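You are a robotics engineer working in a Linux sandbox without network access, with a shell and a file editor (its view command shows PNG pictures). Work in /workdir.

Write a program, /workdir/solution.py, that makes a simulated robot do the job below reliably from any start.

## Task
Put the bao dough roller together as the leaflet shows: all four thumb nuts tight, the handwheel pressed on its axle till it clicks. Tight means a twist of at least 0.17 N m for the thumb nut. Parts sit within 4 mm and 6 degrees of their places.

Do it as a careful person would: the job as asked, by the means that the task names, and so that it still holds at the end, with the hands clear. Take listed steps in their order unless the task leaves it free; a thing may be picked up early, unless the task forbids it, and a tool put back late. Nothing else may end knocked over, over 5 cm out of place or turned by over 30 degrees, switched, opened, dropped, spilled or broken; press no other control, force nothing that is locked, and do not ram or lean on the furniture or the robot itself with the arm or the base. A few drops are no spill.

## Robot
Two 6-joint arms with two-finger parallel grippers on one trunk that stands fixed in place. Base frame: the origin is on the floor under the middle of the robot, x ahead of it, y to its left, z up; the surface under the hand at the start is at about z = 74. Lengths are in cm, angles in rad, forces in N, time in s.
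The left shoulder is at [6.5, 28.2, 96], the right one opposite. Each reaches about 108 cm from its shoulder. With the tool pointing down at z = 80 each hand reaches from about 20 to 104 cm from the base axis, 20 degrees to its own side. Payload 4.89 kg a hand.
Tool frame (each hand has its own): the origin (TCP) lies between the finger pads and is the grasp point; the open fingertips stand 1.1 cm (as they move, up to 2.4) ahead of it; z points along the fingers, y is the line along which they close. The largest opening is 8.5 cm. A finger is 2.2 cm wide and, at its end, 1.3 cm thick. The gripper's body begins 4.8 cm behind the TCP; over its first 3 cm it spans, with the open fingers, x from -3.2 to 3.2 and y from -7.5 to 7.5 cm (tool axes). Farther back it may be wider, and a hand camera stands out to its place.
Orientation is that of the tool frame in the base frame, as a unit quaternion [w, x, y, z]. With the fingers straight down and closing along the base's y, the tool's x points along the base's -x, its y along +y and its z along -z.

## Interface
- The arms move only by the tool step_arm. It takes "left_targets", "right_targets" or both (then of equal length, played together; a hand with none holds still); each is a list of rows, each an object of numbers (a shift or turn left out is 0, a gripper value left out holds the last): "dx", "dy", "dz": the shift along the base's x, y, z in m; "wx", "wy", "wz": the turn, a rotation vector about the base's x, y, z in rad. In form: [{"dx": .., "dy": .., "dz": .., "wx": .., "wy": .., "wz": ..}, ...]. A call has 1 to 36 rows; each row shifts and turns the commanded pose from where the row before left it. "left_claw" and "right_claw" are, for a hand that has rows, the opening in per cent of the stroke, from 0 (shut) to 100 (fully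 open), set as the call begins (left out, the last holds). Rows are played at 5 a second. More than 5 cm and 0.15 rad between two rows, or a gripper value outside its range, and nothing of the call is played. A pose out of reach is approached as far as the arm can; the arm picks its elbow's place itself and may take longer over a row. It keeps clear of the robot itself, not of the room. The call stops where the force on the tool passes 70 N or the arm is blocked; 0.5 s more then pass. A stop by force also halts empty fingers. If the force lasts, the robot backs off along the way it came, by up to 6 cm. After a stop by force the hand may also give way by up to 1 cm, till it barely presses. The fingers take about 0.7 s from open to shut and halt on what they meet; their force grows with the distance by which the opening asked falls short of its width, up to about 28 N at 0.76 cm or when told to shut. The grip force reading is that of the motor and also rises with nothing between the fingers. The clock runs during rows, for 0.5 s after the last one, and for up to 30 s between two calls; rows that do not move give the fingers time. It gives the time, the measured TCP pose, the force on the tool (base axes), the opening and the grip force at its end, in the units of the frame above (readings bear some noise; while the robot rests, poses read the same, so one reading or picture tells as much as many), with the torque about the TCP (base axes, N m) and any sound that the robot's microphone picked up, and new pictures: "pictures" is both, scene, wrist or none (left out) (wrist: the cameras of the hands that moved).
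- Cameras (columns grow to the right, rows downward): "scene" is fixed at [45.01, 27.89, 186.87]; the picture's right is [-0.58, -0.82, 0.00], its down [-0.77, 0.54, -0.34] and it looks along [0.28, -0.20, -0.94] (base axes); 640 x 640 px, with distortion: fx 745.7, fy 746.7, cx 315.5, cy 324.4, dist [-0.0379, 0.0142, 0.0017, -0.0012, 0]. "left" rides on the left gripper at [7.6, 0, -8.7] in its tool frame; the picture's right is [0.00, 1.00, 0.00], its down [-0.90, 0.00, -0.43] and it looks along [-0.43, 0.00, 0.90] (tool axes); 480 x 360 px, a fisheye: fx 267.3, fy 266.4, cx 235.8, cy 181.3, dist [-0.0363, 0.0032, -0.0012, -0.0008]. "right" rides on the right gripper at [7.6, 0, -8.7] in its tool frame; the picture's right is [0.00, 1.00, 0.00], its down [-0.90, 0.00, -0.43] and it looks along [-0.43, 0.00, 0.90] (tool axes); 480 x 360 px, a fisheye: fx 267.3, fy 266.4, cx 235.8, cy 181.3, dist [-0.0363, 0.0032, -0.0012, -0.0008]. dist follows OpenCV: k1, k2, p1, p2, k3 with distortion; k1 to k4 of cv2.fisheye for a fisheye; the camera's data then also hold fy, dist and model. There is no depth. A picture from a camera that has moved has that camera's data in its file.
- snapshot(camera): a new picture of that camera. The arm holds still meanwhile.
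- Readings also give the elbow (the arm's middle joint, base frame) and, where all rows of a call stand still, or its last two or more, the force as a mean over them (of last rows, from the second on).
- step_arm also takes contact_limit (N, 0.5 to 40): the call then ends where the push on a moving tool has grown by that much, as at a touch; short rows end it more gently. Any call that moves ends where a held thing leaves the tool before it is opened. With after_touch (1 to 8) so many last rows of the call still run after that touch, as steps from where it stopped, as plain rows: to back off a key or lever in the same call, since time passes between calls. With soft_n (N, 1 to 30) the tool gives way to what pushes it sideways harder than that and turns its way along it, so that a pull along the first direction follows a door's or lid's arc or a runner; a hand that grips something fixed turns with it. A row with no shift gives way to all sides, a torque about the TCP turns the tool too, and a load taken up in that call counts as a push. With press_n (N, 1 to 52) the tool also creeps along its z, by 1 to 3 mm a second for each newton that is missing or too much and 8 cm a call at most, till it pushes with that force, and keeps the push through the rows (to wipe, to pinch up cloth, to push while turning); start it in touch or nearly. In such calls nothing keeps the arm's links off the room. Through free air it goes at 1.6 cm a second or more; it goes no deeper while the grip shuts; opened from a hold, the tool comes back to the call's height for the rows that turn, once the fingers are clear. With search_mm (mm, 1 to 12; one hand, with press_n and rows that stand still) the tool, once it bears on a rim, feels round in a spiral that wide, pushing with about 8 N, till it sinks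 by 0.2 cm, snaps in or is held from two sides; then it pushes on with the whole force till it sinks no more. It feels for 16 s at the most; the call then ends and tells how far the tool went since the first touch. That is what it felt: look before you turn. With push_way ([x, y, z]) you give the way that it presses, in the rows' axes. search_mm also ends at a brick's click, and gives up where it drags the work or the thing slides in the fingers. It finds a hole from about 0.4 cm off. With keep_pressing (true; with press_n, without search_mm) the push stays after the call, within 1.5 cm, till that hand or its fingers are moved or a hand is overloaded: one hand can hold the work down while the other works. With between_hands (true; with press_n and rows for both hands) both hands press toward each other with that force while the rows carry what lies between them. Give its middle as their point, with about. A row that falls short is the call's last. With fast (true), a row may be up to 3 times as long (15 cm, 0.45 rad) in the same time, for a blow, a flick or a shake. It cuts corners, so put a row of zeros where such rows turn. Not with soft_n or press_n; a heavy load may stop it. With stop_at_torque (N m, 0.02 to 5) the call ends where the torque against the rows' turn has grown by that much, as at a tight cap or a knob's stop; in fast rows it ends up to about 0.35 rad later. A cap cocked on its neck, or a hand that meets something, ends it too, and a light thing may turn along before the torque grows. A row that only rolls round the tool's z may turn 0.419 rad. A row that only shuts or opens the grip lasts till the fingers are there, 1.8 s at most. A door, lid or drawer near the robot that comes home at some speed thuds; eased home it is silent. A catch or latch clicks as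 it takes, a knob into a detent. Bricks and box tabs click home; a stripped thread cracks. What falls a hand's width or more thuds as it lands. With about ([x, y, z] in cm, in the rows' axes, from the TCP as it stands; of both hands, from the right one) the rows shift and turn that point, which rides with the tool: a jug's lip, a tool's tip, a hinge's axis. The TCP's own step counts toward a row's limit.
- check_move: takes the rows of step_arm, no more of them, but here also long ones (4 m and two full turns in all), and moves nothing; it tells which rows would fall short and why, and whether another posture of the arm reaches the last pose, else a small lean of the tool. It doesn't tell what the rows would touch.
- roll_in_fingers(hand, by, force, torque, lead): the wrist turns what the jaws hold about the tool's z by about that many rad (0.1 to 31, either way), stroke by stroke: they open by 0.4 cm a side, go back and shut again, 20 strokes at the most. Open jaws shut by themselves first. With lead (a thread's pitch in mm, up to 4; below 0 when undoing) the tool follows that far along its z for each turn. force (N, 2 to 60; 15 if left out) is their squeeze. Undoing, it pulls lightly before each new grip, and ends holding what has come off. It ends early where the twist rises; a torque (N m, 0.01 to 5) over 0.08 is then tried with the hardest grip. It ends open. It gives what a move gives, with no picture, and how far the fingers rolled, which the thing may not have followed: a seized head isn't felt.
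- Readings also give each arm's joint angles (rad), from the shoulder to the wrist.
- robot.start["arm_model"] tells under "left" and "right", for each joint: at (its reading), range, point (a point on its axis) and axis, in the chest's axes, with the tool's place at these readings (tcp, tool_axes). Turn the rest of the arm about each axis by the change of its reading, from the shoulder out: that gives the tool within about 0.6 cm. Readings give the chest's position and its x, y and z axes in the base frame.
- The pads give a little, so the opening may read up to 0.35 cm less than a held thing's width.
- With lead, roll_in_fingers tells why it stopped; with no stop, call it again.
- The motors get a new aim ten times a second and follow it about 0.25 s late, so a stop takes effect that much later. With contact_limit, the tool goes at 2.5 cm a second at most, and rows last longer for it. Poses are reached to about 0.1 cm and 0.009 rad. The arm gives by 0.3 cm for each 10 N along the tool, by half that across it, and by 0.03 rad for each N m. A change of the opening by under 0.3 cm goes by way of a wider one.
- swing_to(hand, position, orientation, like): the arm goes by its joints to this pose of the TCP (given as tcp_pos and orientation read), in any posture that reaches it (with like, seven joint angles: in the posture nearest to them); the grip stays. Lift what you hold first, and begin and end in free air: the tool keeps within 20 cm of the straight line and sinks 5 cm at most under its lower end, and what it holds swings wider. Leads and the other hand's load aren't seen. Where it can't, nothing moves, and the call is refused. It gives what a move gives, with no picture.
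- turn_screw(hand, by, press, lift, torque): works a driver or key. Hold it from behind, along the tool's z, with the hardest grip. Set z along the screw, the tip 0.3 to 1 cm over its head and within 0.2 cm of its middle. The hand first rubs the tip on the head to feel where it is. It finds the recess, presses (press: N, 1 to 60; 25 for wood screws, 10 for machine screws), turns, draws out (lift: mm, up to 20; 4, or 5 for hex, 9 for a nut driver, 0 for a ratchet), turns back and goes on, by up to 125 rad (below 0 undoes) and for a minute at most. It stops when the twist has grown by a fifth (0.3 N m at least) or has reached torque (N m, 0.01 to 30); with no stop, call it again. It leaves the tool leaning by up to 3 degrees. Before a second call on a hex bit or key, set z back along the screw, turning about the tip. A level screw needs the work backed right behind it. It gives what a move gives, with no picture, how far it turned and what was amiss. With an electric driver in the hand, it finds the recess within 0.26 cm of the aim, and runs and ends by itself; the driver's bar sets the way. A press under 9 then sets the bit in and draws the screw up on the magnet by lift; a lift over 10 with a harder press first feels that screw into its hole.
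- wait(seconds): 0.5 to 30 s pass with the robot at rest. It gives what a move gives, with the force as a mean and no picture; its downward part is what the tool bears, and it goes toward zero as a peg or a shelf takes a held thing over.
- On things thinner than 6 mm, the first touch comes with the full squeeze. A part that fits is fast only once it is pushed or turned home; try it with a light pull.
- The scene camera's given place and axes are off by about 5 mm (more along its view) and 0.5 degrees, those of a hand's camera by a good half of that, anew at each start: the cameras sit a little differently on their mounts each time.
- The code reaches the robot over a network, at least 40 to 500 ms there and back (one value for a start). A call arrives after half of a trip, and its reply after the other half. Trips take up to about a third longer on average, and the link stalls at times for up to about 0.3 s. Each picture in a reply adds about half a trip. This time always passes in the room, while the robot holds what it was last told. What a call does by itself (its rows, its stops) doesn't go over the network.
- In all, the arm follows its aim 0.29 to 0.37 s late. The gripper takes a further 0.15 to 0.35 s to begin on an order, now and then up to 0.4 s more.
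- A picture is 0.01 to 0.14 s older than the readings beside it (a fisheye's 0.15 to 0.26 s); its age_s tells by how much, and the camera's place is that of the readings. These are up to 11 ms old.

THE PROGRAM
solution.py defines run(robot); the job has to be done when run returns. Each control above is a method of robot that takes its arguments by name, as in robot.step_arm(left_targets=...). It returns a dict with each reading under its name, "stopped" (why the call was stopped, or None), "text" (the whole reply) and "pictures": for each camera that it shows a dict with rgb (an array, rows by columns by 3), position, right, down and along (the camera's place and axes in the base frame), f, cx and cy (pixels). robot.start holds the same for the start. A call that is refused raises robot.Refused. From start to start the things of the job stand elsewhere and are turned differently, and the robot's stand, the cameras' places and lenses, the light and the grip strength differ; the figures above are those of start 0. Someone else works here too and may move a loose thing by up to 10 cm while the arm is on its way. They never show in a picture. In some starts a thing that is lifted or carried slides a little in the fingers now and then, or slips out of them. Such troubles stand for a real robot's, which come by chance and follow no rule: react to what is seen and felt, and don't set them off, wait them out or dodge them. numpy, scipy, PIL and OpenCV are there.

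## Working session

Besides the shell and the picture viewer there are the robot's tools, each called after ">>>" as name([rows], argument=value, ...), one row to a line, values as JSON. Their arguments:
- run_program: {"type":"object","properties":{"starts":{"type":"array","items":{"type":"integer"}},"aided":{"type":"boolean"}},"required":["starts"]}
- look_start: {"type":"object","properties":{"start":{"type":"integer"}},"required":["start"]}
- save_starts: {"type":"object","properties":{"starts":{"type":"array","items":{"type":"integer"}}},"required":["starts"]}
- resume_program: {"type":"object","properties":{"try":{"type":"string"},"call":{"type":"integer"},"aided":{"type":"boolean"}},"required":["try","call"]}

Start 0 reads:
t: 0.0
left_tcp_pos: [53.75, 30.46, 109.35]
left_orientation: [0.0, 0.0, 1.0, 0.0]
left_force: [0.7, 0.1, 0.8]
left_moment: [0.01, 0.02, 0.0]
left_finger_gap: 8.5
left_gripper_force: 0.0
left_joint angles: [-0.038, -0.038, 0.0, 1.735, 1.696, 1.571, -0.038]
left_elbow: [4.6, 41.14, 138.52]
right_tcp_pos: [66.26, -29.5, 104.91]
right_orientation: [0.0, 0.0, 1.0, 0.0]
right_force: [-0.5, 0.0, 0.1]
right_moment: [-0.02, -0.02, -0.01]
right_finger_gap: 8.52
right_gripper_force: 0.0
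right_joint angles: [-0.016, 0.278, 0.0, 1.492, 1.77, 1.571, -0.016]
right_elbow: [17.64, -41.4, 136.92]
chest position: [0.01, -0.0, 95.99]
chest axes: [[1.0, 0.0004, 0.0], [-0.0004, 1.0, 0.0], [0.0, 0.0, 1.0]]
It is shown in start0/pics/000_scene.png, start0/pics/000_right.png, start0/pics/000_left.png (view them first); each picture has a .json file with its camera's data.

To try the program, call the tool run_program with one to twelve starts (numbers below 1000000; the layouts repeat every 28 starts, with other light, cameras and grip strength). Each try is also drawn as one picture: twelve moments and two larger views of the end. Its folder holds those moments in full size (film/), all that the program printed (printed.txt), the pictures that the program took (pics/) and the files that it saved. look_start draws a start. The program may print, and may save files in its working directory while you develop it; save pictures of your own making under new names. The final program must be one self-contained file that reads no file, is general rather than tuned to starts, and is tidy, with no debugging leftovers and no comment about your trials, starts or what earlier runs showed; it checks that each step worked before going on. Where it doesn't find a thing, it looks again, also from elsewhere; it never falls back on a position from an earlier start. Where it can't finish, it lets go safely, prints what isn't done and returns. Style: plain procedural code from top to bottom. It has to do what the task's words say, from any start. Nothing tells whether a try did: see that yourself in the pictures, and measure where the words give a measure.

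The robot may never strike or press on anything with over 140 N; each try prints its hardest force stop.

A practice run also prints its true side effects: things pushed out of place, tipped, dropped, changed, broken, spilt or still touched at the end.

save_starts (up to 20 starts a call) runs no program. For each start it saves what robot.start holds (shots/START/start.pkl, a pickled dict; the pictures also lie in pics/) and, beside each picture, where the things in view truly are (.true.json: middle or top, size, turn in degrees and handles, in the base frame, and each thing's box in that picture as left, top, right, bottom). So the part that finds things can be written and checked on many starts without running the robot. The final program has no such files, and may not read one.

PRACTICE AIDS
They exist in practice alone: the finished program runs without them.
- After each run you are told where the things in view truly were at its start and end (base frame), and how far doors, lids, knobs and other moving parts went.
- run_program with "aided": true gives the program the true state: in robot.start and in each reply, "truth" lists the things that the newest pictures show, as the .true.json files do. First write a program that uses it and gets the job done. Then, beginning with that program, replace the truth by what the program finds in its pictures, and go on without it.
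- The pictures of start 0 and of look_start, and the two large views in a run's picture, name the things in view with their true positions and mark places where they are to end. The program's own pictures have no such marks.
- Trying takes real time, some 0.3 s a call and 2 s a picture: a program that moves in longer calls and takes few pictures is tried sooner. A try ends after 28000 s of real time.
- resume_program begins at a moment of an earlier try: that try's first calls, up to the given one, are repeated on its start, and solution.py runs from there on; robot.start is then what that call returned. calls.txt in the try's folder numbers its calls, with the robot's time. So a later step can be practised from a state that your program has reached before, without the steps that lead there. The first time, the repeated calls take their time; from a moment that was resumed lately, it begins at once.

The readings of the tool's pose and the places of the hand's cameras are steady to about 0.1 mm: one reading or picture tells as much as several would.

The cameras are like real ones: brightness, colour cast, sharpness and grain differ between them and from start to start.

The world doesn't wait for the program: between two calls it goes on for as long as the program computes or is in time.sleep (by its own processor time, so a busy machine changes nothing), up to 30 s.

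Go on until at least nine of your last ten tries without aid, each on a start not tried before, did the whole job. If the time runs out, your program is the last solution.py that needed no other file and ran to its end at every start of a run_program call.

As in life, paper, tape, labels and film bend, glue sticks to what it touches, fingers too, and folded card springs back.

```bash
cd /workdir; ls -laR . | head -60; cat start0/pics/*.json; nproc; free -g; python3 --version
```

```text
.:
total 16
drwxr-xr-x  4 agent agent 4096 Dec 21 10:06 .
drwxr-xr-x 22 root  root  4096 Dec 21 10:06 ..
drwxr-xr-x  2 agent agent 4096 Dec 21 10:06 pics
drwxr-xr-x  3 agent agent 4096 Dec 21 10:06 start0

./pics:
total 8
drwxr-xr-x 2 agent agent 4096 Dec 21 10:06 .
drwxr-xr-x 4 agent agent 4096 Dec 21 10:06 ..

./start0:
total 12
drwxr-xr-x 3 agent agent 4096 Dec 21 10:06 .
drwxr-xr-x 4 agent agent 4096 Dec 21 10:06 ..
drwxr-xr-x 2 agent agent 4096 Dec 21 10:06 pics

./start0/pics:
total 1072
drwxr-xr-x 2 agent agent   4096 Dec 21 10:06 .
drwxr-xr-x 3 agent agent   4096 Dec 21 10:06 ..
-rw-r--r-- 1 agent agent    271 Jan  1  1970 000_left.json
-rw-r--r-- 1 agent agent 249922 Jan  1  1970 000_left.png
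-rw-r--r-- 1 agent agent    269 Jan  1  1970 000_right.json
-rw-r--r-- 1 agent agent 250262 Jan  1  1970 000_right.png
-rw-r--r-- 1 agent agent    274 Jan  1  1970 000_scene.json
-rw-r--r-- 1 agent agent 565274 Jan  1  1970 000_scene.png
{"position": [46.03, 30.45, 118.05], "right": [-0.0026, 1.0, -0.0001], "down": [0.9022, 0.0024, 0.4314], "along": [0.4314, 0.001, -0.9022], "f": 267.3, "cx": 235.8, "cy": 181.3, "fy": 266.4, "dist": [-0.0363, 0.0032, -0.0012, -0.0008], "model": "fisheye", "age_s": 0.193}{"position": [58.61, -29.52, 113.58], "right": [-0.0028, 1.0, 0.0], "down": [0.9021, 0.0026, 0.4316], "along": [0.4316, 0.0012, -0.9021], "f": 267.3, "cx": 235.8, "cy": 181.3, "fy": 266.4, "dist": [-0.0363, 0.0032, -0.0012, -0.0008], "model": "fisheye", "age_s": 0.247}{"position": [45.01, 27.89, 186.87], "right": [-0.5773, -0.8165, 0.0], "down": [-0.7683, 0.5432, -0.3387], "along": [0.2765, -0.1955, -0.9409], "f": 745.7, "cx": 315.5, "cy": 324.4, "fy": 746.7, "dist": [-0.0379, 0.0142, 0.0017, -0.0012, 0], "model": "radial", "age_s": 0.1}2
               total        used        free      shared  buff/cache   available
Mem:               3           0           3           0           0           3
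Swap:              0           0           0
Python 3.13.15
```

View /workdir/start0/pics/000_scene.png

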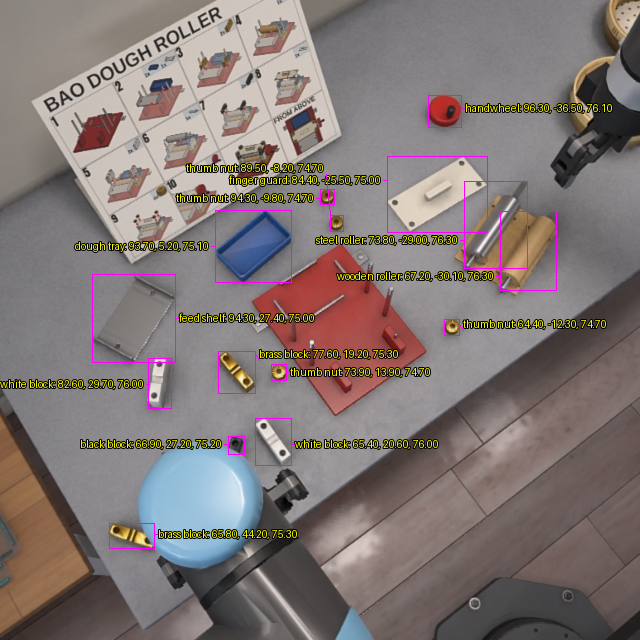

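View /workdir/start0/pics/000_right.png

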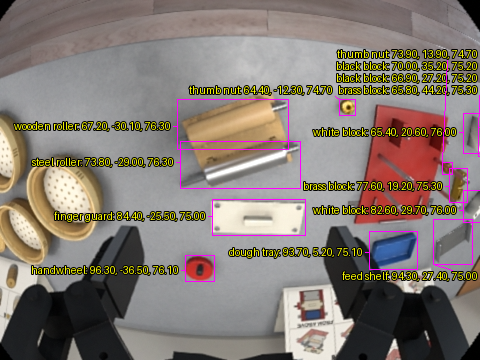

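View /workdir/start0/pics/000_left.png

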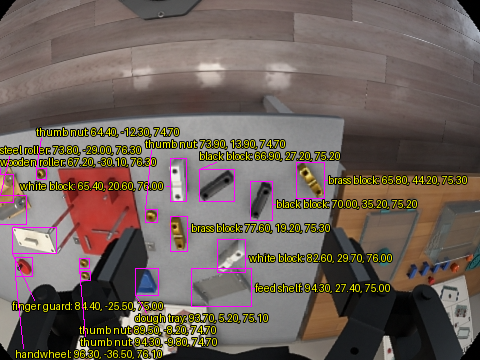

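>>> save_starts(starts=[0,1,2,3,4,5,6,7,8,9,10,11,12,13,14,15,16,17,18,19])

```text
shots/0: start.pkl, pics/000_scene.true.json, pics/000_right.true.json, pics/000_left.true.json
shots/1: start.pkl, pics/000_scene.true.json, pics/000_right.true.json, pics/000_left.true.json
shots/2: start.pkl, pics/000_scene.true.json, pics/000_right.true.json, pics/000_left.true.json
shots/3: start.pkl, pics/000_scene.true.json, pics/000_right.true.json, pics/000_left.true.json
shots/4: start.pkl, pics/000_scene.true.json, pics/000_right.true.json, pics/000_left.true.json
shots/5: start.pkl, pics/000_scene.true.json, pics/000_right.true.json, pics/000_left.true.json
shots/6: start.pkl, pics/000_scene.true.json, pics/000_right.true.json, pics/000_left.true.json
shots/7: start.pkl, pics/000_scene.true.json, pics/000_right.true.json, pics/000_left.true.json
shots/8: start.pkl, pics/000_scene.true.json, pics/000_right.true.json, pics/000_left.true.json
shots/9: start.pkl, pics/000_scene.true.json, pics/000_right.true.json, pics/000_left.true.json
shots/10: start.pkl, pics/000_scene.true.json, pics/000_right.true.json, pics/000_left.true.json
shots/11: start.pkl, pics/000_scene.true.json, pics/000_right.true.json, pics/000_left.true.json
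shots/12: start.pkl, pics/000_scene.true.json, pics/000_right.true.json, pics/000_left.true.json
shots/13: start.pkl, pics/000_scene.true.json, pics/000_right.true.json, pics/000_left.true.json
shots/14: start.pkl, pics/000_scene.true.json, pics/000_right.true.json, pics/000_left.true.json
shots/15: start.pkl, pics/000_scene.true.json, pics/000_right.true.json, pics/000_left.true.json
shots/16: start.pkl, pics/000_scene.true.json, pics/000_right.true.json, pics/000_left.true.json
shots/17: start.pkl, pics/000_scene.true.json, pics/000_right.true.json, pics/000_left.true.json
shots/18: start.pkl, pics/000_scene.true.json, pics/000_right.true.json, pics/000_left.true.json
shots/19: start.pkl, pics/000_scene.true.json, pics/000_right.true.json, pics/000_left.true.json
```

>>> save_starts(starts=[20,21,22,23,24,25,26,27])

```text
shots/20: start.pkl, pics/000_scene.true.json, pics/000_right.true.json, pics/000_left.true.json
shots/21: start.pkl, pics/000_scene.true.json, pics/000_right.true.json, pics/000_left.true.json
shots/22: start.pkl, pics/000_scene.true.json, pics/000_right.true.json, pics/000_left.true.json
shots/23: start.pkl, pics/000_scene.true.json, pics/000_right.true.json, pics/000_left.true.json
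shots/24: start.pkl, pics/000_scene.true.json, pics/000_right.true.json, pics/000_left.true.json
shots/25: start.pkl, pics/000_scene.true.json, pics/000_right.true.json, pics/000_left.true.json
shots/26: start.pkl, pics/000_scene.true.json, pics/000_right.true.json, pics/000_left.true.json
shots/27: start.pkl, pics/000_scene.true.json, pics/000_right.true.json, pics/000_left.true.json
```

```bash
cd /workdir; ls shots/0 shots/0/pics; python3 -c "
import json,pickle
d=json.load(open('shots/0/pics/000_scene.true.json'))
print(type(d))
for t in (d if isinstance(d,list) else d.items()): print(t)
s=pickle.load(open('shots/0/start.pkl','rb'))
for k,v in s.items():
    if k=='pictures':
        for c,p in v.items(): print(c,{a:(b if a!='rgb' else b.shape) for a,b in p.items()})
    else: print(k,':',v)
"; pip list 2>/dev/null
```

```text
shots/0:
pics
start.pkl

shots/0/pics:
000_left.json
000_left.png
000_left.true.json
000_right.json
000_right.png
000_right.true.json
000_scene.json
000_scene.png
000_scene.true.json
<class 'dict'>
('time_s', 0.0)
('things', [{'name': 'brass block', 'centre': [65.8, 44.2, 75.3], 'size': [1.6, 6.6, 2.6], 'yaw': 128.0, 'tilt': 0, 'foot_top_z': [74.0, 76.6], 'box': [109, 523, 154, 548]}, {'name': 'brass block', 'centre': [77.6, 19.2, 75.3], 'size': [1.6, 6.6, 2.6], 'yaw': -84.0, 'tilt': 0, 'foot_top_z': [74.0, 76.6], 'box': [218, 351, 255, 393]}, {'name': 'white block', 'centre': [65.4, 20.6, 76.0], 'size': [1.6, 6.6, 4.0], 'yaw': 90.0, 'tilt': 0, 'foot_top_z': [74.0, 78.0], 'box': [255, 418, 291, 465]}, {'name': 'white block', 'centre': [82.6, 29.7, 76.0], 'size': [1.6, 6.6, 4.0], 'yaw': -131.0, 'tilt': 0, 'foot_top_z': [74.0, 78.0], 'box': [148, 358, 171, 408]}, {'name': 'black block', 'centre': [66.9, 27.2, 75.2], 'size': [1.6, 6.6, 2.4], 'yaw':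 -143.0, 'tilt': 0, 'foot_top_z': [74.0, 76.4], 'box': [228, 436, 244, 454]}, {'name': 'black block', 'centre': [70.0, 35.2, 75.2], 'size': [1.6, 6.6, 2.4], 'yaw': -110.0, 'tilt': 0, 'foot_top_z': [74.0, 76.4]}, {'name': 'wooden roller', 'centre': [67.2, -30.1, 76.3], 'size': [3.6, 3.6, 16.4], 'yaw': 19.0, 'tilt': 90, 'foot_top_z': [74.3, 78.2], 'box': [500, 211, 556, 290]}, {'name': 'steel roller', 'centre': [73.8, -29.0, 76.3], 'size': [3.6, 3.6, 18.8], 'yaw': 19.0, 'tilt': 90, 'foot_top_z': [74.3, 78.2], 'box': [464, 181, 527, 268]}, {'name': 'finger guard', 'centre': [84.4, -25.5, 75.0], 'size': [16.0, 6.6, 2.0], 'yaw': 88.0, 'tilt': 0, 'foot_top_z': [74.0, 76.0], 'box': [387, 156, 487, 232]}, {'name': 'feed shelf', 'centre': [94.3, 27.4, 75.0], 'size': [12.0, 7.2, 2.0], 'yaw': 116.0, 'tilt': 0, 'foot_top_z': [74.0, 76.0], 'box': [92, 274, 175, 362]}, {'name': 'dough tray', 'centre': [93.7, 5.2, 75.1], 'size': [11.0, 6.6, 2.2], 'yaw': -82.0, 'tilt': 0, 'foot_top_z': [74.0, 76.2], 'box': [215, 210, 291, 282]}, {'name': 'thumb nut', 'centre': [73.9, 13.9, 74.7], 'size': [2.2, 2.1, 1.4], 'yaw': -1.0, 'tilt': 0, 'foot_top_z': [74.0, 75.4], 'box': [271, 364, 286, 380]}, {'name': 'thumb nut', 'centre': [89.5, -8.2, 74.7], 'size': [2.2, 2.1, 1.4], 'yaw': -56.0, 'tilt': 0, 'foot_top_z': [74.0, 75.4], 'box': [330, 215, 343, 231]}, {'name': 'thumb nut', 'centre': [64.4, -12.3, 74.7], 'size': [2.2, 2.1, 1.4], 'yaw': 0.0, 'tilt': 0, 'foot_top_z': [74.0, 75.4], 'box': [444, 319, 459, 335]}, {'name': 'thumb nut', 'centre': [94.3, -9.8, 74.7], 'size': [2.2, 2.1, 1.4], 'yaw': 175.0, 'tilt': 0, 'foot_top_z': [74.0, 75.4], 'box': [320, 189, 334, 204]}, {'name': 'handwheel', 'centre': [96.3, -36.5, 76.1], 'size': [5.6, 5.6, 4.2], 'yaw': 164.0, 'tilt': 0, 'foot_top_z': [74.0, 78.2], 'box':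 [428, 95, 461, 127]}])
stopped : None
text : t: 0.0
left_tcp_pos: [53.75, 30.46, 109.35]
left_orientation: [0.0, 0.0, 1.0, 0.0]
left_force: [0.7, 0.1, 0.8]
left_moment: [0.01, 0.02, 0.0]
left_finger_gap: 8.5
left_gripper_force: 0.0
left_joint angles: [-0.038, -0.038, 0.0, 1.735, 1.696, 1.571, -0.038]
left_elbow: [4.6, 41.14, 138.52]
right_tcp_pos: [66.26, -29.5, 104.91]
right_orientation: [0.0, 0.0, 1.0, 0.0]
right_force: [-0.5, 0.0, 0.1]
right_moment: [-0.02, -0.02, -0.01]
right_finger_gap: 8.52
right_gripper_force: 0.0
right_joint angles: [-0.016, 0.278, 0.0, 1.492, 1.77, 1.571, -0.016]
right_elbow: [17.64, -41.4, 136.92]
chest position: [0.01, -0.0, 95.99]
chest axes: [[1.0, 0.0004, 0.0], [-0.0004, 1.0, 0.0], [0.0, 0.0, 1.0]]
t : 0.0
left_tcp_pos : [53.75, 30.46, 109.35]
left_orientation : [0.0, 0.0, 1.0, 0.0]
left_force : [0.7, 0.1, 0.8]
left_moment : [0.01, 0.02, 0.0]
left_finger_gap : 8.5
left_gripper_force : 0.0
left_joint angles : [-0.038, -0.038, 0.0, 1.735, 1.696, 1.571, -0.038]
left_elbow : [4.6, 41.14, 138.52]
right_tcp_pos : [66.26, -29.5, 104.91]
right_orientation : [0.0, 0.0, 1.0, 0.0]
right_force : [-0.5, 0.0, 0.1]
right_moment : [-0.02, -0.02, -0.01]
right_finger_gap : 8.52
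right_gripper_force : 0.0
right_joint angles : [-0.016, 0.278, 0.0, 1.492, 1.77, 1.571, -0.016]
right_elbow : [17.64, -41.4, 136.92]
chest position : [0.01, -0.0, 95.99]
chest axes : [[1.0, 0.0004, 0.0], [-0.0004, 1.0, 0.0], [0.0, 0.0, 1.0]]
scene {'position': array([ 45.01,  27.89, 186.87]), 'right': array([-0.5773, -0.8165,  0.    ]), 'down': array([-0.7683,  0.5432, -0.3387]), 'along': array([ 0.2765, -0.1955, -0.9409]), 'f': 745.7, 'cx': 315.5, 'cy': 324.4, 'fy': 746.7, 'dist': array([-0.0379,  0.0142,  0.0017, -0.0012,  0.    ]), 'model': 'radial', 'age_s': 0.1, 'rgb': (640, 640, 3)}
right {'position': array([ 58.61, -29.52, 113.58]), 'right': array([-0.0028,  1.    ,  0.    ]), 'down': array([0.9021, 0.0026, 0.4316]), 'along': array([ 0.4316,  0.0012, -0.9021]), 'f': 267.3, 'cx': 235.8, 'cy': 181.3, 'fy': 266.4, 'dist': array([-0.0363,  0.0032, -0.0012, -0.0008]), 'model': 'fisheye', 'age_s': 0.247, 'rgb': (360, 480, 3)}
left {'position': array([ 46.03,  30.45, 118.05]), 'right': array([-2.6e-03,  1.0e+00, -1.0e-04]), 'down': array([0.9022, 0.0024, 0.4314]), 'along': array([ 0.4314,  0.001 , -0.9022]), 'f': 267.3, 'cx': 235.8, 'cy': 181.3, 'fy': 266.4, 'dist': array([-0.0363,  0.0032, -0.0012, -0.0008]), 'model': 'fisheye', 'age_s': 0.193, 'rgb': (360, 480, 3)}
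arm_model : {'left': {'at': [-0.03892, -0.03805, 0.0, 1.73468, 1.69681, 1.5708, -0.03857], 'range': [[-2.96706, 2.96706], [-1.65806, 1.95477], [0.0, 0.0], [0.03491, 2.86234], [-1.15192, 4.76475], [-2.96706, 2.96706], [-3.05433, 3.05433]], 'point': [[6.0, 42.0, 0.0], [6.54, 28.21, 0.0], [6.54, 28.21, 0.0], [4.41, 41.24, 42.47], [43.27, 42.75, 37.55], [43.77, 30.06, 37.55], [53.76, 30.45, 27.55]], 'axis': [[0.0, 0.0, -1.0], [-0.039, 0.9992, 0.0], [0.0, 0.0, 0.0], [-0.039, 0.9992, 0.0], [0.039, -0.9992, 0.0], [0.9992, 0.039, 0.0], [0.0, 0.0, 1.0]], 'slides': [False, False, False, False, False, False, False], 'tcp': [53.76, 30.45, 13.34], 'tool_axes': [[-1.0, -0.0004, 0.0], [-0.0004, 1.0, 0.0], [0.0, 0.0, -1.0]]}, 'right': {'at': [-0.01518, 0.27733, 0.0, 1.49261, 1.77011, 1.57097, -0.01553], 'range': [[-2.96706, 2.96706], [-1.65806, 1.95477], [0.0, 0.0], [0.03491, 2.86234], [-1.15192, 4.76475], [-2.96706, 2.96706], [-3.05433, 3.05433]], 'point': [[6.0, -42.0, 0.0], [6.21, -28.2, 0.0], [6.21, -28.2, 0.0], [17.65, -41.48, 40.88], [56.07, -42.06, 33.12], [56.26, -29.36, 33.12], [66.26, -29.51, 23.12]], 'axis': [[0.0, 0.0, 1.0], [0.0151, 0.9999, 0.0], [0.0, 0.0, 0.0], [0.0151, 0.9999, 0.0], [-0.0151, -0.9999, 0.0], [-0.9999, 0.0151, -0.0001], [0.0001, -0.0001, -1.0]], 'slides': [False, False, False, False, False, False, False], 'tcp': [66.26, -29.51, 8.92], 'tool_axes': [[-1.0, -0.0004, -0.0001], [-0.0004, 1.0, -0.0001], [0.0001, -0.0001, -1.0]]}}
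```

View /workdir/shots/0/pics/000_scene.png

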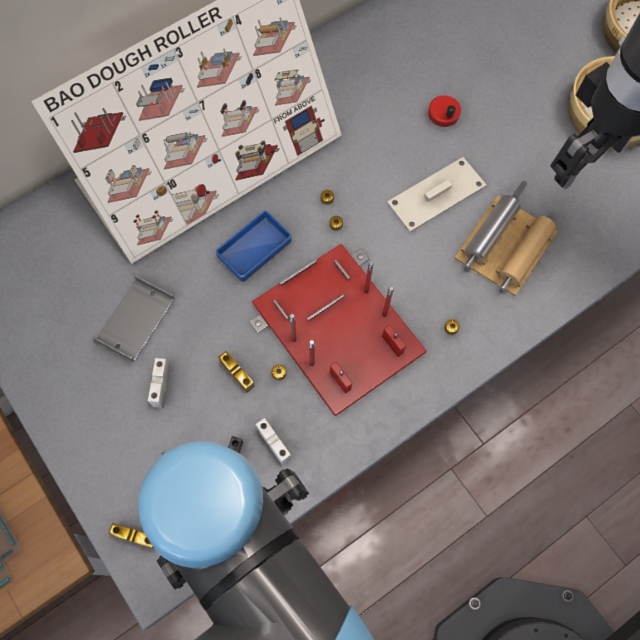

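```bash
cd /workdir; mkdir -p tmp; python3 -c "
from PIL import Image
for k in range(0,28,6):
    M=Image.new('RGB',(1920,1280))
    for i in range(6):
        if k+i<28: M.paste(Image.open(f'shots/{k+i}/pics/000_scene.png'),((i%3)*640,(i//3)*640))
    M.save(f'tmp/m{k}.png')
"
python3 -c "
import json,pickle
for s in range(28):
    d=json.load(open(f'shots/{s}/pics/000_scene.true.json'))
    st=pickle.load(open(f'shots/{s}/start.pkl','rb'))
    print(s, st['pictures']['scene']['position'], st['left_tcp_pos'], st['right_tcp_pos'], len(d['things']), st['chest position'])
    print('   ', '; '.join(f\"{t['name'][:7]} {t['centre'][0]:.0f},{t['centre'][1]:.0f},{t['centre'][2]:.1f} {t['yaw']:.0f}\" for t in d['things']))
" | head -40
```

```text
0 [ 45.01  27.89 186.87] [53.75, 30.46, 109.35] [66.26, -29.5, 104.91] 16 [0.01, -0.0, 95.99]
    brass b 66,44,75.3 128; brass b 78,19,75.3 -84; white b 65,21,76.0 90; white b 83,30,76.0 -131; black b 67,27,75.2 -143; black b 70,35,75.2 -110; wooden  67,-30,76.3 19; steel r 74,-29,76.3 19; finger  84,-26,75.0 88; feed sh 94,27,75.0 116; dough t 94,5,75.1 -82; thumb n 74,14,74.7 -1; thumb n 90,-8,74.7 -56; thumb n 64,-12,74.7 0; thumb n 94,-10,74.7 175; handwhe 96,-36,76.1 164
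1 [ 51.21 -50.66 168.8 ] [51.49, 31.13, 111.21] [53.94, -15.24, 113.7] 16 [-0.01, 0.02, 96.0]
    brass b 63,23,75.3 76; brass b 71,21,75.3 174; white b 59,-2,76.0 155; white b 73,46,76.0 173; black b 71,37,75.2 140; black b 97,41,75.2 96; wooden  66,-23,76.3 -8; steel r 73,-25,76.3 -7; finger  86,-24,75.0 73; feed sh 87,26,75.0 -92; dough t 92,12,75.1 96; thumb n 85,-11,74.7 -108; thumb n 88,-6,74.7 114; thumb n 67,-8,74.7 92; thumb n 62,-10,74.7 133; handwhe 105,-23,76.1 58
2 [ 51.35  80.78 137.93] [65.93, 37.64, 110.91] [59.82, -18.64, 103.91] 16 [-0.01, -0.0, 95.99]
    brass b 70,23,75.3 36; brass b 66,39,75.3 -41; white b 59,-1,76.0 -7; white b 81,34,76.0 -86; black b 66,13,75.2 -69; black b 90,19,75.2 -93; wooden  64,-16,76.3 -20; steel r 70,-20,76.3 -20; finger  82,-19,75.0 84; feed sh 93,38,75.0 -76; dough t 94,9,75.1 167; thumb n 82,22,74.7 -173; thumb n 92,23,74.7 -164; thumb n 90,-0,74.7 95; thumb n 96,-18,74.7 -157; handwhe 95,-11,76.1 -166
3 [ 21.26  98.59 215.56] [54.47, 25.84, 106.31] [68.74, -35.98, 105.23] 16 [0.0, 0.01, 96.02]
    brass b 73,28,75.3 1; brass b 83,27,75.3 -104; white b 67,8,76.0 -61; white b 70,16,76.0 -133; black b 73,8,75.2 -176; black b 64,29,75.2 177; wooden  70,-36,76.3 3; steel r 76,-37,76.3 3; finger  91,-30,75.0 -13; feed sh 92,16,75.0 -5; dough t 99,-6,75.1 -86; thumb n 64,-18,74.7 -147; thumb n 80,5,74.7 -148; thumb n 97,-21,74.7 -100; thumb n 90,-39,74.7 2; handwhe 100,-42,76.1 -109
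4 [ 49.01 -46.88 170.92] [53.25, 42.92, 110.79] [47.2, -4.83, 112.64] 16 [0.01, 0.0, 96.0]
    brass b 64,36,75.3 -6; brass b 84,29,75.3 -68; white b 91,43,76.0 -22; white b 59,7,76.0 3; black b 61,50,75.2 106; black b 64,29,75.2 -105; wooden  61,-11,76.3 -5; steel r 67,-13,76.3 -5; finger  82,-28,75.0 -96; feed sh 77,45,75.0 -16; dough t 95,21,75.1 -54; thumb n 94,-1,74.7 -133; thumb n 92,35,74.7 4; thumb n 86,-10,74.7 40; thumb n 90,7,74.7 72; handwhe 79,-6,76.1 72
5 [ 58.69 -12.88 184.49] [56.23, 28.43, 110.76] [58.06, -17.45, 105.4] 16 [-0.01, 0.01, 96.0]
    brass b 66,30,75.3 17; brass b 61,37,75.3 1; white b 58,11,76.0 -141; white b 82,20,76.0 128; black b 69,15,75.2 6; black b 74,35,75.2 41; wooden  64,-23,76.3 10; steel r 71,-23,76.3 10; finger  79,-24,75.0 -91; feed sh 93,27,75.0 -60; dough t 95,0,75.1 -1; thumb n 73,21,74.7 107; thumb n 95,-8,74.7 -128; thumb n 88,-17,74.7 117; thumb n 99,-8,74.7 -175; handwhe 90,-33,76.1 -12
6 [  20.67 -101.97  160.69] [52.58, 19.48, 109.14] [62.4, -25.76, 108.31] 16 [0.0, -0.0, 95.99]
    brass b 95,18,75.3 -66; brass b 64,29,75.3 87; white b 82,32,76.0 -18; white b 74,13,76.0 -19; black b 69,24,75.2 103; black b 81,9,75.2 107; wooden  60,-32,76.3 -2; steel r 67,-34,76.3 -2; finger  77,-30,75.0 -86; feed sh 99,29,75.0 89; dough t 94,4,75.1 -96; thumb n 86,19,74.7 -15; thumb n 93,-25,74.7 99; thumb n 93,-12,74.7 -151; thumb n 84,-36,74.7 99; handwhe 90,-44,76.1 -79
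7 [ 58.96  57.84 163.52] [55.09, 29.25, 107.49] [53.32, -17.3, 108.85] 16 [0.01, 0.0, 96.0]
    brass b 76,31,75.3 74; brass b 78,20,75.3 -112; white b 63,2,76.0 6; white b 84,37,76.0 -144; black b 66,25,75.2 10; black b 95,-6,75.2 136; wooden  66,-15,76.3 -17; steel r 72,-18,76.3 -17; finger  84,-35,75.0 -79; feed sh 100,34,75.0 92; dough t 97,14,75.1 170; thumb n 88,-14,74.7 -107; thumb n 88,18,74.7 -12; thumb n 85,-20,74.7 -143; thumb n 81,-12,74.7 -23; handwhe 96,-30,76.1 32
8 [ 57.2   16.   190.79] [56.38, 29.72, 113.45] [53.99, -15.01, 104.52] 16 [0.0, -0.0, 95.99]
    brass b 94,4,75.3 82; brass b 75,26,75.3 -74; white b 62,19,76.0 -81; white b 59,26,76.0 13; black b 70,34,75.2 7; black b 84,25,75.2 103; wooden  64,-18,76.3 7; steel r 70,-19,76.3 7; finger  80,-21,75.0 -96; feed sh 84,36,75.0 -127; dough t 94,14,75.1 116; thumb n 78,-7,74.7 -83; thumb n 69,20,74.7 152; thumb n 74,-6,74.7 91; thumb n 88,-21,74.7 167; handwhe 93,-36,76.1 -147
9 [ 57.11  59.83 164.81] [58.65, 34.55, 106.77] [69.4, -25.58, 103.16] 16 [-0.0, -0.0, 96.0]
    brass b 78,34,75.3 117; brass b 69,26,75.3 -84; white b 90,25,76.0 21; white b 68,37,76.0 176; black b 62,36,75.2 158; black b 67,17,75.2 -58; wooden  64,-24,76.3 11; steel r 71,-24,76.3 11; finger  85,-18,75.0 -110; feed sh 89,38,75.0 90; dough t 94,10,75.1 -27; thumb n 82,20,74.7 -149; thumb n 96,-21,74.7 36; thumb n 100,-11,74.7 40; thumb n 98,2,74.7 52; handwhe 82,-40,76.1 -74
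10 [  27.79 -111.6   159.98] [65.27, 23.27, 108.88] [51.11, -23.01, 109.64] 16 [0.01, -0.01, 96.0]
    brass b 92,-3,75.3 -78; brass b 71,27,75.3 -111; white b 79,12,76.0 -106; white b 60,28,76.0 72; black b 62,19,75.2 -148; black b 70,14,75.2 -149; wooden  60,-26,76.3 -10; steel r 67,-28,76.3 -10; finger  88,-37,75.0 -101; feed sh 84,25,75.0 -173; dough t 94,12,75.1 -47; thumb n 91,-10,74.7 127; thumb n 60,-11,74.7 -167; thumb n 85,-24,74.7 55; thumb n 86,-18,74.7 -94; handwhe 94,-24,76.1 0
11 [ 25.02 -89.58 162.48] [61.68, 35.68, 103.45] [65.21, -19.36, 106.12] 16 [0.0, 0.0, 95.98]
    brass b 75,35,75.3 -118; brass b 76,22,75.3 10; white b 63,21,76.0 -41; white b 97,30,76.0 -171; black b 62,33,75.2 73; black b 59,8,75.2 29; wooden  64,-27,76.3 -11; steel r 70,-29,76.3 -11; finger  84,-22,75.0 95; feed sh 86,33,75.0 -99; dough t 94,13,75.1 123; thumb n 76,-14,74.7 148; thumb n 83,18,74.7 -176; thumb n 104,-24,74.7 9; thumb n 98,-22,74.7 113; handwhe 93,-29,76.1 180
12 [ 20.13 -88.84 168.53] [56.99, 36.8, 107.67] [57.49, -20.87, 111.62] 16 [0.0, 0.02, 96.01]
    brass b 93,21,75.3 83; brass b 64,14,75.3 82; white b 66,29,76.0 -98; white b 62,37,76.0 -74; black b 73,22,75.2 -103; black b 91,15,75.2 52; wooden  64,-18,76.3 -3; steel r 70,-19,76.3 -3; finger  81,-26,75.0 -78; feed sh 88,34,75.0 21; dough t 93,2,75.1 87; thumb n 84,17,74.7 -75; thumb n 75,14,74.7 65; thumb n 88,-15,74.7 -166; thumb n 89,-30,74.7 -105; handwhe 96,-25,76.1 -20
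13 [ 44.94 -63.64 165.9 ] [60.39, 18.75, 107.15] [50.97, -23.35, 104.1] 16 [0.0, 0.01, 96.0]
    brass b 61,11,75.3 -11; brass b 78,18,75.3 -33; white b 72,37,76.0 -10; white b 62,-4,76.0 15; black b 67,22,75.2 -2; black b 68,29,75.2 100; wooden  64,-28,76.3 2; steel r 71,-29,76.3 2; finger  82,-29,75.0 -114; feed sh 92,28,75.0 -158; dough t 94,10,75.1 38; thumb n 74,12,74.7 -14; thumb n 105,-35,74.7 -33; thumb n 59,-12,74.7 -109; thumb n 66,-17,74.7 -75; handwhe 94,-28,76.1 35
14 [ 35.83  72.88 150.4 ] [54.43, 13.37, 111.97] [62.4, -34.8, 106.79] 16 [0.0, 0.0, 96.0]
    brass b 66,-14,75.3 -53; brass b 66,24,75.3 -84; white b 73,14,76.0 -33; white b 94,3,76.0 60; black b 64,42,75.2 111; black b 95,35,75.2 -100; wooden  64,-28,76.3 7; steel r 70,-28,76.3 7; finger  80,-21,75.0 -84; feed sh 82,41,75.0 -169; dough t 83,26,75.1 77; thumb n 97,9,74.7 151; thumb n 93,-14,74.7 49; thumb n 91,-22,74.7 -135; thumb n 72,-14,74.7 -34; handwhe 93,-35,76.1 84
15 [ 41.44 -70.58 144.16] [54.71, 26.15, 112.1] [53.0, -18.26, 110.14] 16 [-0.01, 0.01, 96.01]
    brass b 60,11,75.3 -17; brass b 85,38,75.3 65; white b 72,20,76.0 17; white b 74,36,76.0 160; black b 62,36,75.2 -68; black b 67,20,75.2 -16; wooden  62,-24,76.3 -10; steel r 68,-26,76.3 -10; finger  80,-18,75.0 104; feed sh 96,28,75.0 -166; dough t 94,6,75.1 88; thumb n 90,-17,74.7 109; thumb n 71,-13,74.7 -168; thumb n 96,-7,74.7 106; thumb n 88,-23,74.7 -151; handwhe 81,-36,76.1 9
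16 [ 60.37 -59.71 155.89] [55.89, 24.89, 106.54] [54.28, -14.0, 110.83] 16 [-0.0, -0.0, 95.99]
    brass b 69,18,75.3 -118; brass b 59,-5,75.3 -161; white b 92,40,76.0 136; white b 82,43,76.0 -126; black b 65,25,75.2 -79; black b 73,27,75.2 79; wooden  61,-27,76.3 15; steel r 68,-26,76.3 15; finger  79,-26,75.0 -84; feed sh 84,24,75.0 94; dough t 93,12,75.1 -92; thumb n 100,22,74.7 -92; thumb n 97,2,74.7 -58; thumb n 76,-11,74.7 170; thumb n 92,-30,74.7 -110; handwhe 89,-12,76.1 -81
17 [ 38.78 -91.47 173.34] [63.93, 33.68, 111.11] [59.48, -13.71, 106.38] 16 [0.01, -0.0, 96.01]
    brass b 78,22,75.3 84; brass b 66,18,75.3 166; white b 60,14,76.0 152; white b 88,37,76.0 -120; black b 72,30,75.2 -86; black b 65,27,75.2 90; wooden  60,-21,76.3 -5; steel r 66,-22,76.3 -5; finger  75,-23,75.0 92; feed sh 91,25,75.0 -94; dough t 94,-10,75.1 151; thumb n 83,-23,74.7 148; thumb n 78,15,74.7 55; thumb n 96,-21,74.7 21; thumb n 93,4,74.7 10; handwhe 92,-35,76.1 74
18 [ 55.43 -41.47 166.96] [63.96, 37.3, 113.55] [53.3, -17.35, 105.55] 16 [0.0, -0.01, 96.01]
    brass b 68,22,75.3 87; brass b 77,23,75.3 -147; white b 61,23,76.0 -142; white b 87,44,76.0 109; black b 71,36,75.2 -12; black b 79,33,75.2 -115; wooden  61,-21,76.3 -2; steel r 68,-22,76.3 -2; finger  79,-16,75.0 -113; feed sh 92,28,75.0 28; dough t 97,7,75.1 -91; thumb n 90,5,74.7 60; thumb n 87,-28,74.7 -169; thumb n 62,-3,74.7 162; thumb n 92,-15,74.7 -143; handwhe 92,-7,76.1 66
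19 [ 46.78  32.31 190.32] [62.34, 38.92, 106.15] [54.99, -10.89, 110.61] 16 [-0.0, 0.02, 96.0]
    brass b 64,9,75.3 149; brass b 73,31,75.3 111; white b 64,18,76.0 -64; white b 83,45,76.0 -29; black b 86,24,75.2 141; black b 64,30,75.2 121; wooden  70,-15,76.3 -24; steel r 76,-19,76.3 -24; finger  96,-35,75.0 37; feed sh 91,36,75.0 -90; dough t 97,22,75.1 14; thumb n 91,-8,74.7 20; thumb n 74,24,74.7 -27; thumb n 94,-19,74.7 15; thumb n 78,-35,74.7 -166; handwhe 102,-18,76.1 89
```

View /workdir/tmp/m0.png

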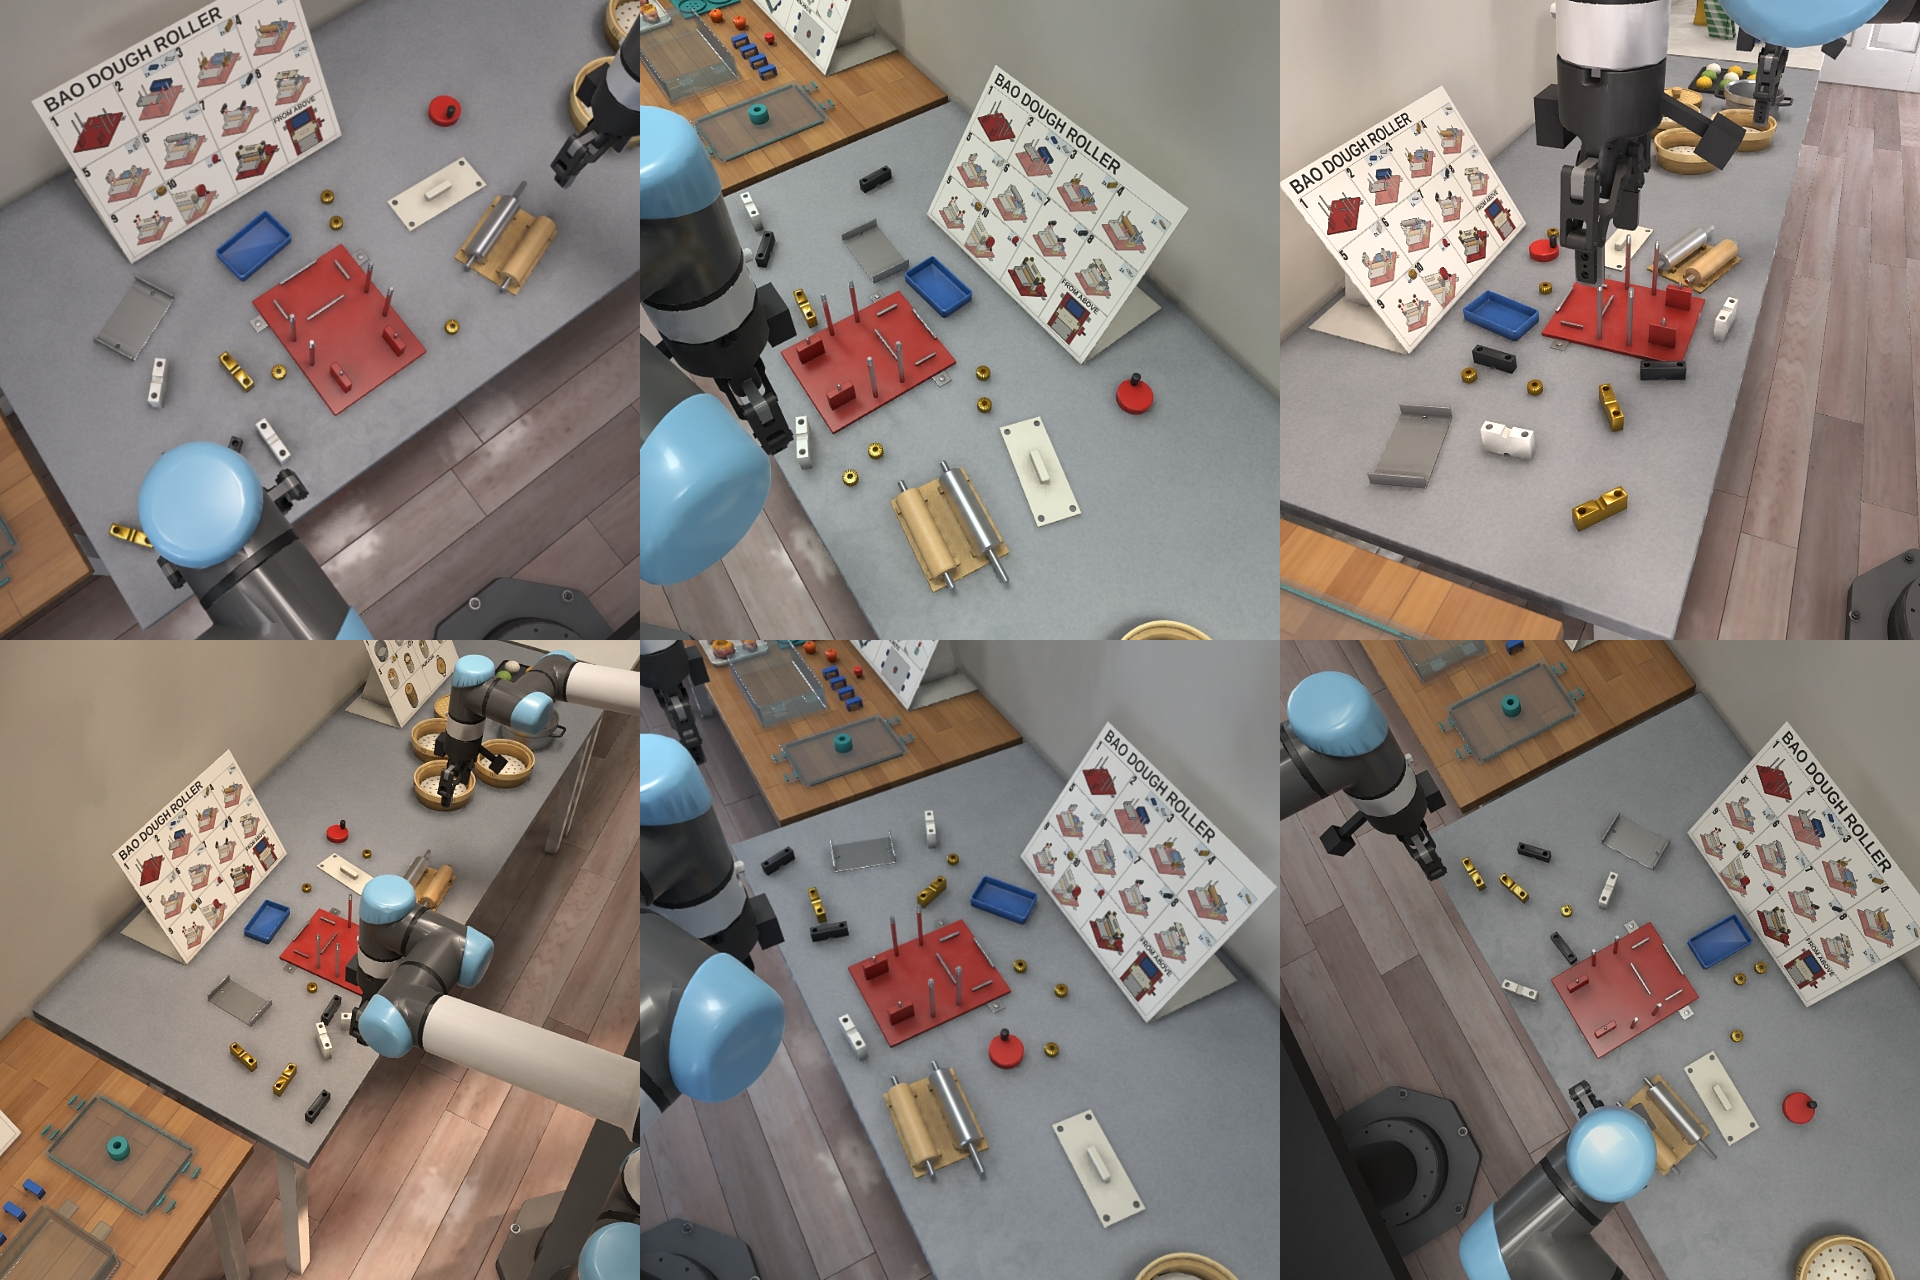

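>>> look_start(start=1)

```text
t: 0.0
left_tcp_pos: [51.49, 31.13, 111.21]
left_orientation: [0.0, 0.0, 1.0, 0.0]
left_force: [-0.1, -0.6, 0.2]
left_moment: [-0.01, 0.01, 0.01]
left_finger_gap: 8.51
left_gripper_force: 0.1
left_joint angles: [-0.056, -0.101, 0.0, 1.745, 1.644, 1.571, -0.056]
left_elbow: [1.84, 41.32, 138.34]
right_tcp_pos: [53.94, -15.24, 113.7]
right_orientation: [0.0, 0.0, 1.0, 0.0]
right_force: [-0.1, 0.4, -0.2]
right_moment: [0.02, 0.0, 0.02]
right_finger_gap: 8.51
right_gripper_force: 0.1
right_joint angles: [0.262, 0.096, 0.0, 1.485, 1.581, 1.571, 0.262]
right_elbow: [9.55, -39.96, 138.43]
chest position: [-0.01, 0.02, 96.0]
chest axes: [[1.0, 0.0, 0.0], [0.0, 1.0, 0.0], [0.0, 0.0, 1.0]]
pictures: runs/003_start1/pics/000_scene.png, runs/003_start1/pics/000_right.png, runs/003_start1/pics/000_left.png
```

```bash
cd /workdir; cat > tmp/cam.py <<'EOF'
import numpy as np, cv2, json
def rays(cam, px):
    px=np.asarray(px,float).reshape(-1,1,2)
    K=np.array([[cam['f'],0,cam['cx']],[0,cam['fy'],cam['cy']],[0,0,1.]])
    d=np.array(cam['dist'],float)
    n=(cv2.fisheye.undistortPoints(px,K,d) if cam['model']=='fisheye' else cv2.undistortPoints(px,K,d)).reshape(-1,2)
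    return n[:,:1]*np.array(cam['right'])+n[:,1:]*np.array(cam['down'])+np.array(cam['along'])
def on_z(cam,px,z):
    r=rays(cam,px); p=np.array(cam['position'])
    return p+r*((z-p[2])/r[:,2:])
def project(cam,P):
    P=np.asarray(P,float); sh=P.shape[:-1]; P=P.reshape(-1,3)-np.array(cam['position'])
    x=P@np.array(cam['right']); y=P@np.array(cam['down']); z=P@np.array(cam['along'])
    d=cam['dist']
    if cam['model']=='fisheye':
        r=np.hypot(x,y)+1e-12; th=np.arctan2(r,z); t2=th*th
        s=th*(1+t2*(d[0]+t2*(d[1]+t2*(d[2]+t2*d[3]))))/r
        u,v=x*s,y*s
    else:
        a,b=x/z,y/z; r2=a*a+b*b; k=1+r2*(d[0]+r2*(d[1]+r2*d[4]))
        u=a*k+2*d[2]*a*b+d[3]*(r2+2*a*a); v=b*k+d[2]*(r2+2*b*b)+2*d[3]*a*b
    return np.stack([u*cam['f']+cam['cx'],v*cam['fy']+cam['cy']],-1).reshape(sh+(2,))
def tri(cams,pxs):
    A=np.zeros((3,3)); b=np.zeros(3)
    for c,p in zip(cams,pxs):
        r=rays(c,p)[0]; r/=np.linalg.norm(r); M=np.eye(3)-np.outer(r,r); A+=M; b+=M@np.array(c['position'])
    return np.linalg.solve(A,b)
def load(path):
    c=json.load(open(path+'.json')); c['rgb']=cv2.imread(path+'.png')[:,:,::-1].copy(); return c
EOF
cd tmp; python3 -c "
from cam import *
c=load('../shots/0/pics/000_scene')
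print(on_z(c,[[135,262],[341,135]],74))
print(on_z(c,[[252,301],[342,244],[426,351],[335,413]],74.8))
c=load('../shots/1/pics/000_scene')
print(on_z(c,[[287,213],[442,362]],74))
print(on_z(c,[[141,354],[259,288],[316,366],[193,431]],74.8))
"
```

```text
[[104.49673737  22.56423986  74.        ]
 [104.7392364  -19.90316987  74.        ]]
[[87.14502563 10.66310797 74.8       ]
 [86.99046885 -7.19253045 74.8       ]
 [64.23468325 -7.07263231 74.8       ]
 [64.4550481  10.47941685 74.8       ]]
[[ 99.51871021  30.9165112   74.        ]
 [102.27600437 -11.88228183  74.        ]]
[[62.01015943 16.48687984 74.8       ]
 [85.17862719 17.51056484 74.8       ]
 [84.45754526 -1.41798012 74.8       ]
 [62.49550705 -0.64268242 74.8       ]]
```

```bash
cd /workdir/tmp; python3 -c "
from cam import *
c=load('../shots/0/pics/000_scene')
p=np.array(c['position'])
for px,y in (([33,99],22.56),):
    r=rays(c,px)[0]
    for z in (90,95,98,100): print(p+r*(z-p[2])/r[2])
c=load('../shots/1/pics/000_scene')
p=np.array(c['position'])
for px in ([355,66],[548,208]):
    r=rays(c,px)[0]
    for z in (90,95,98,100): print(p+r*(z-p[2])/r[2])
"
cat > /workdir/tmp/base_lib.py <<'EOF'
import numpy as np, cv2, pickle, time
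from scipy.spatial.transform import Rotation as Rot

DOWN = np.diag([-1.0, 1.0, -1.0])
S = {}
def rz(a): return Rot.from_rotvec([0,0,a]).as_matrix()
def ry(a): return Rot.from_rotvec([0,a,0]).as_matrix()
def rx(a): return Rot.from_rotvec([a,0,0]).as_matrix()
def note(r):
    S['r']=r
    return r
def pose(h):
    r=S['r']; q=r[h+'_orientation']
    return np.array(r[h+'_tcp_pos'],float), Rot.from_quat([q[1],q[2],q[3],q[0]]).as_matrix()
def rows_to(h,p,R,step=4.5,turn=0.14):
    p0,R0=pose(h)
    d=np.array(p,float)-p0; w=Rot.from_matrix(R@R0.T).as_rotvec()
    n=int(max(1,np.ceil(np.linalg.norm(d)/step),np.ceil(np.linalg.norm(w)/turn)))
    return [dict(dx=d[0]/n/100,dy=d[1]/n/100,dz=d[2]/n/100,wx=w[0]/n,wy=w[1]/n,wz=w[2]/n) for _ in range(n)]
def go(robot,h,p,R,claw=None,step=4.5,**kw):
    rows=rows_to(h,p,R,step)
    if claw is not None: kw[h+'_claw']=claw
    while rows:
        r=note(robot.step_arm(**{h+'_targets':rows[:36]},**kw)); rows=rows[36:]
        if r['stopped']: print('stopped',r['stopped']); break
    return r
CAM_P=np.array([7.6,0,-8.7]); CAM_A=np.array([-0.4314,0,0.9022])
def look(robot,h,target,dist,R,claw=None):
    p=np.array(target,float)-dist*(R@CAM_A)-R@CAM_P
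    go(robot,h,p,R,claw)
    r=note(robot.snapshot(camera=h))
    print('look',target,np.round(p,2),r.get(h+'_tcp_pos'))
    return r
EOF
cat /workdir/tmp/base_lib.py > /workdir/solution.py; cat >> /workdir/solution.py <<'EOF'
def run(robot):
    note(robot.start)
    print(robot.start.keys()); print(robot.start.get('truth'))
    r=go(robot,'right',[60,-45,110],DOWN)
    print(r['text'])
    r=robot.snapshot(camera='left'); print(r.keys(), r['text'])
    R=ry(-0.55)@DOWN
    a=R@CAM_A
    print(a)
    go(robot,'left',[80,20,110],R)
    for row,(x,z) in enumerate([(115.5,93.0),(111.5,86.0),(107.5,79.0)]):
        for y in ([17,6.5,-4,-14.5] if row%2==0 else [-14.5,-4,6.5,17]):
            look(robot,'left',[x,y,z],18,R)
    go(robot,'left',[80,10,110],R)
    go(robot,'left',[70,10,110],DOWN)
EOF
```

```text
[129.55343396  22.1792106   90.        ]
[125.18967666  22.47397623  95.        ]
[122.57142228  22.65083561  98.        ]
[120.82591936  22.76874187 100.        ]
[123.99172511  43.6041882   90.        ]
[119.37359535  37.62295798  95.        ]
[116.60271749  34.03421985  98.        ]
[114.75546558  31.64172777 100.        ]
[127.11174159  -5.36809706  90.        ]
[122.29564124  -8.24194877  95.        ]
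[119.40598102  -9.9662598   98.        ]
[117.47954088 -11.11580048 100.        ]
```

View /workdir/runs/003_start1/pics/000_scene.png

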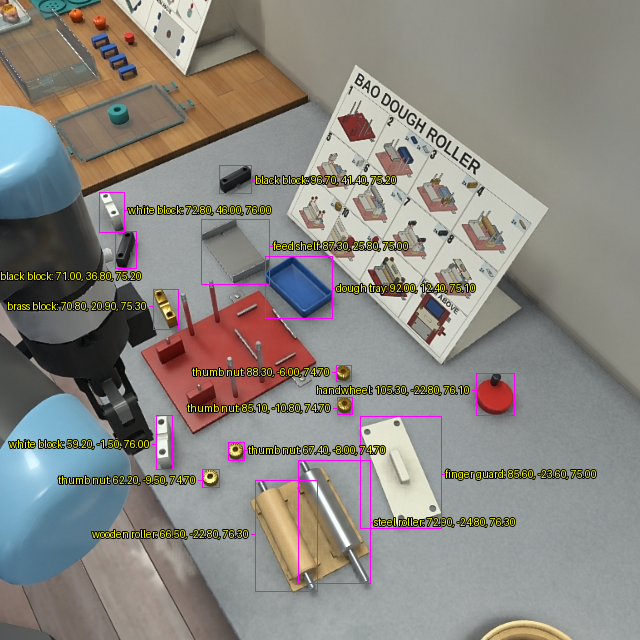

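```bash
cd /workdir; cat /workdir/tmp/base_lib.py > /workdir/solution.py; cat >> /workdir/solution.py <<'EOF'
def run(robot):
    note(robot.start)
    print(robot.start.keys()); print(str(robot.start.get('truth'))[:600])
    r=go(robot,'right',[60,-45,110],DOWN)
    print(r['text'])
    r=robot.snapshot(camera='left'); print(r.keys(), r['text'])
    R=ry(-0.55)@DOWN
    for h,ys,sg in (('left',[17,6.5],1),('right',[-14.5,-4],-1)):
        go(robot,h,[80,20*sg,110],R)
        for row,(x,z) in enumerate([(115.3,93.0),(111,85.4),(106.8,78.0)]):
            for y in (ys if row%2==0 else ys[::-1]):
                look(robot,h,[x,y,z],17,R)
        go(robot,h,[85,10*sg,110],R)
        go(robot,h,[60,40*sg,110],DOWN)
    h='left'
    for tx in (68,76,84):
        look(robot,h,[tx,1.7,76],22,ry(0.44)@DOWN)
    look(robot,h,[76,1.7,78],24,DOWN)
    look(robot,h,[73,1.7,78],24,rz(-1.57)@ry(-0.4)@DOWN)
    go(robot,h,[60,20,110],DOWN)
    go(robot,h,[60,40,110],DOWN)
    h='right'
    look(robot,h,[73,1.7,78],24,rz(1.57)@ry(-0.4)@DOWN)
    go(robot,h,[60,-20,110],DOWN)
EOF
```

```text
(no output)
```

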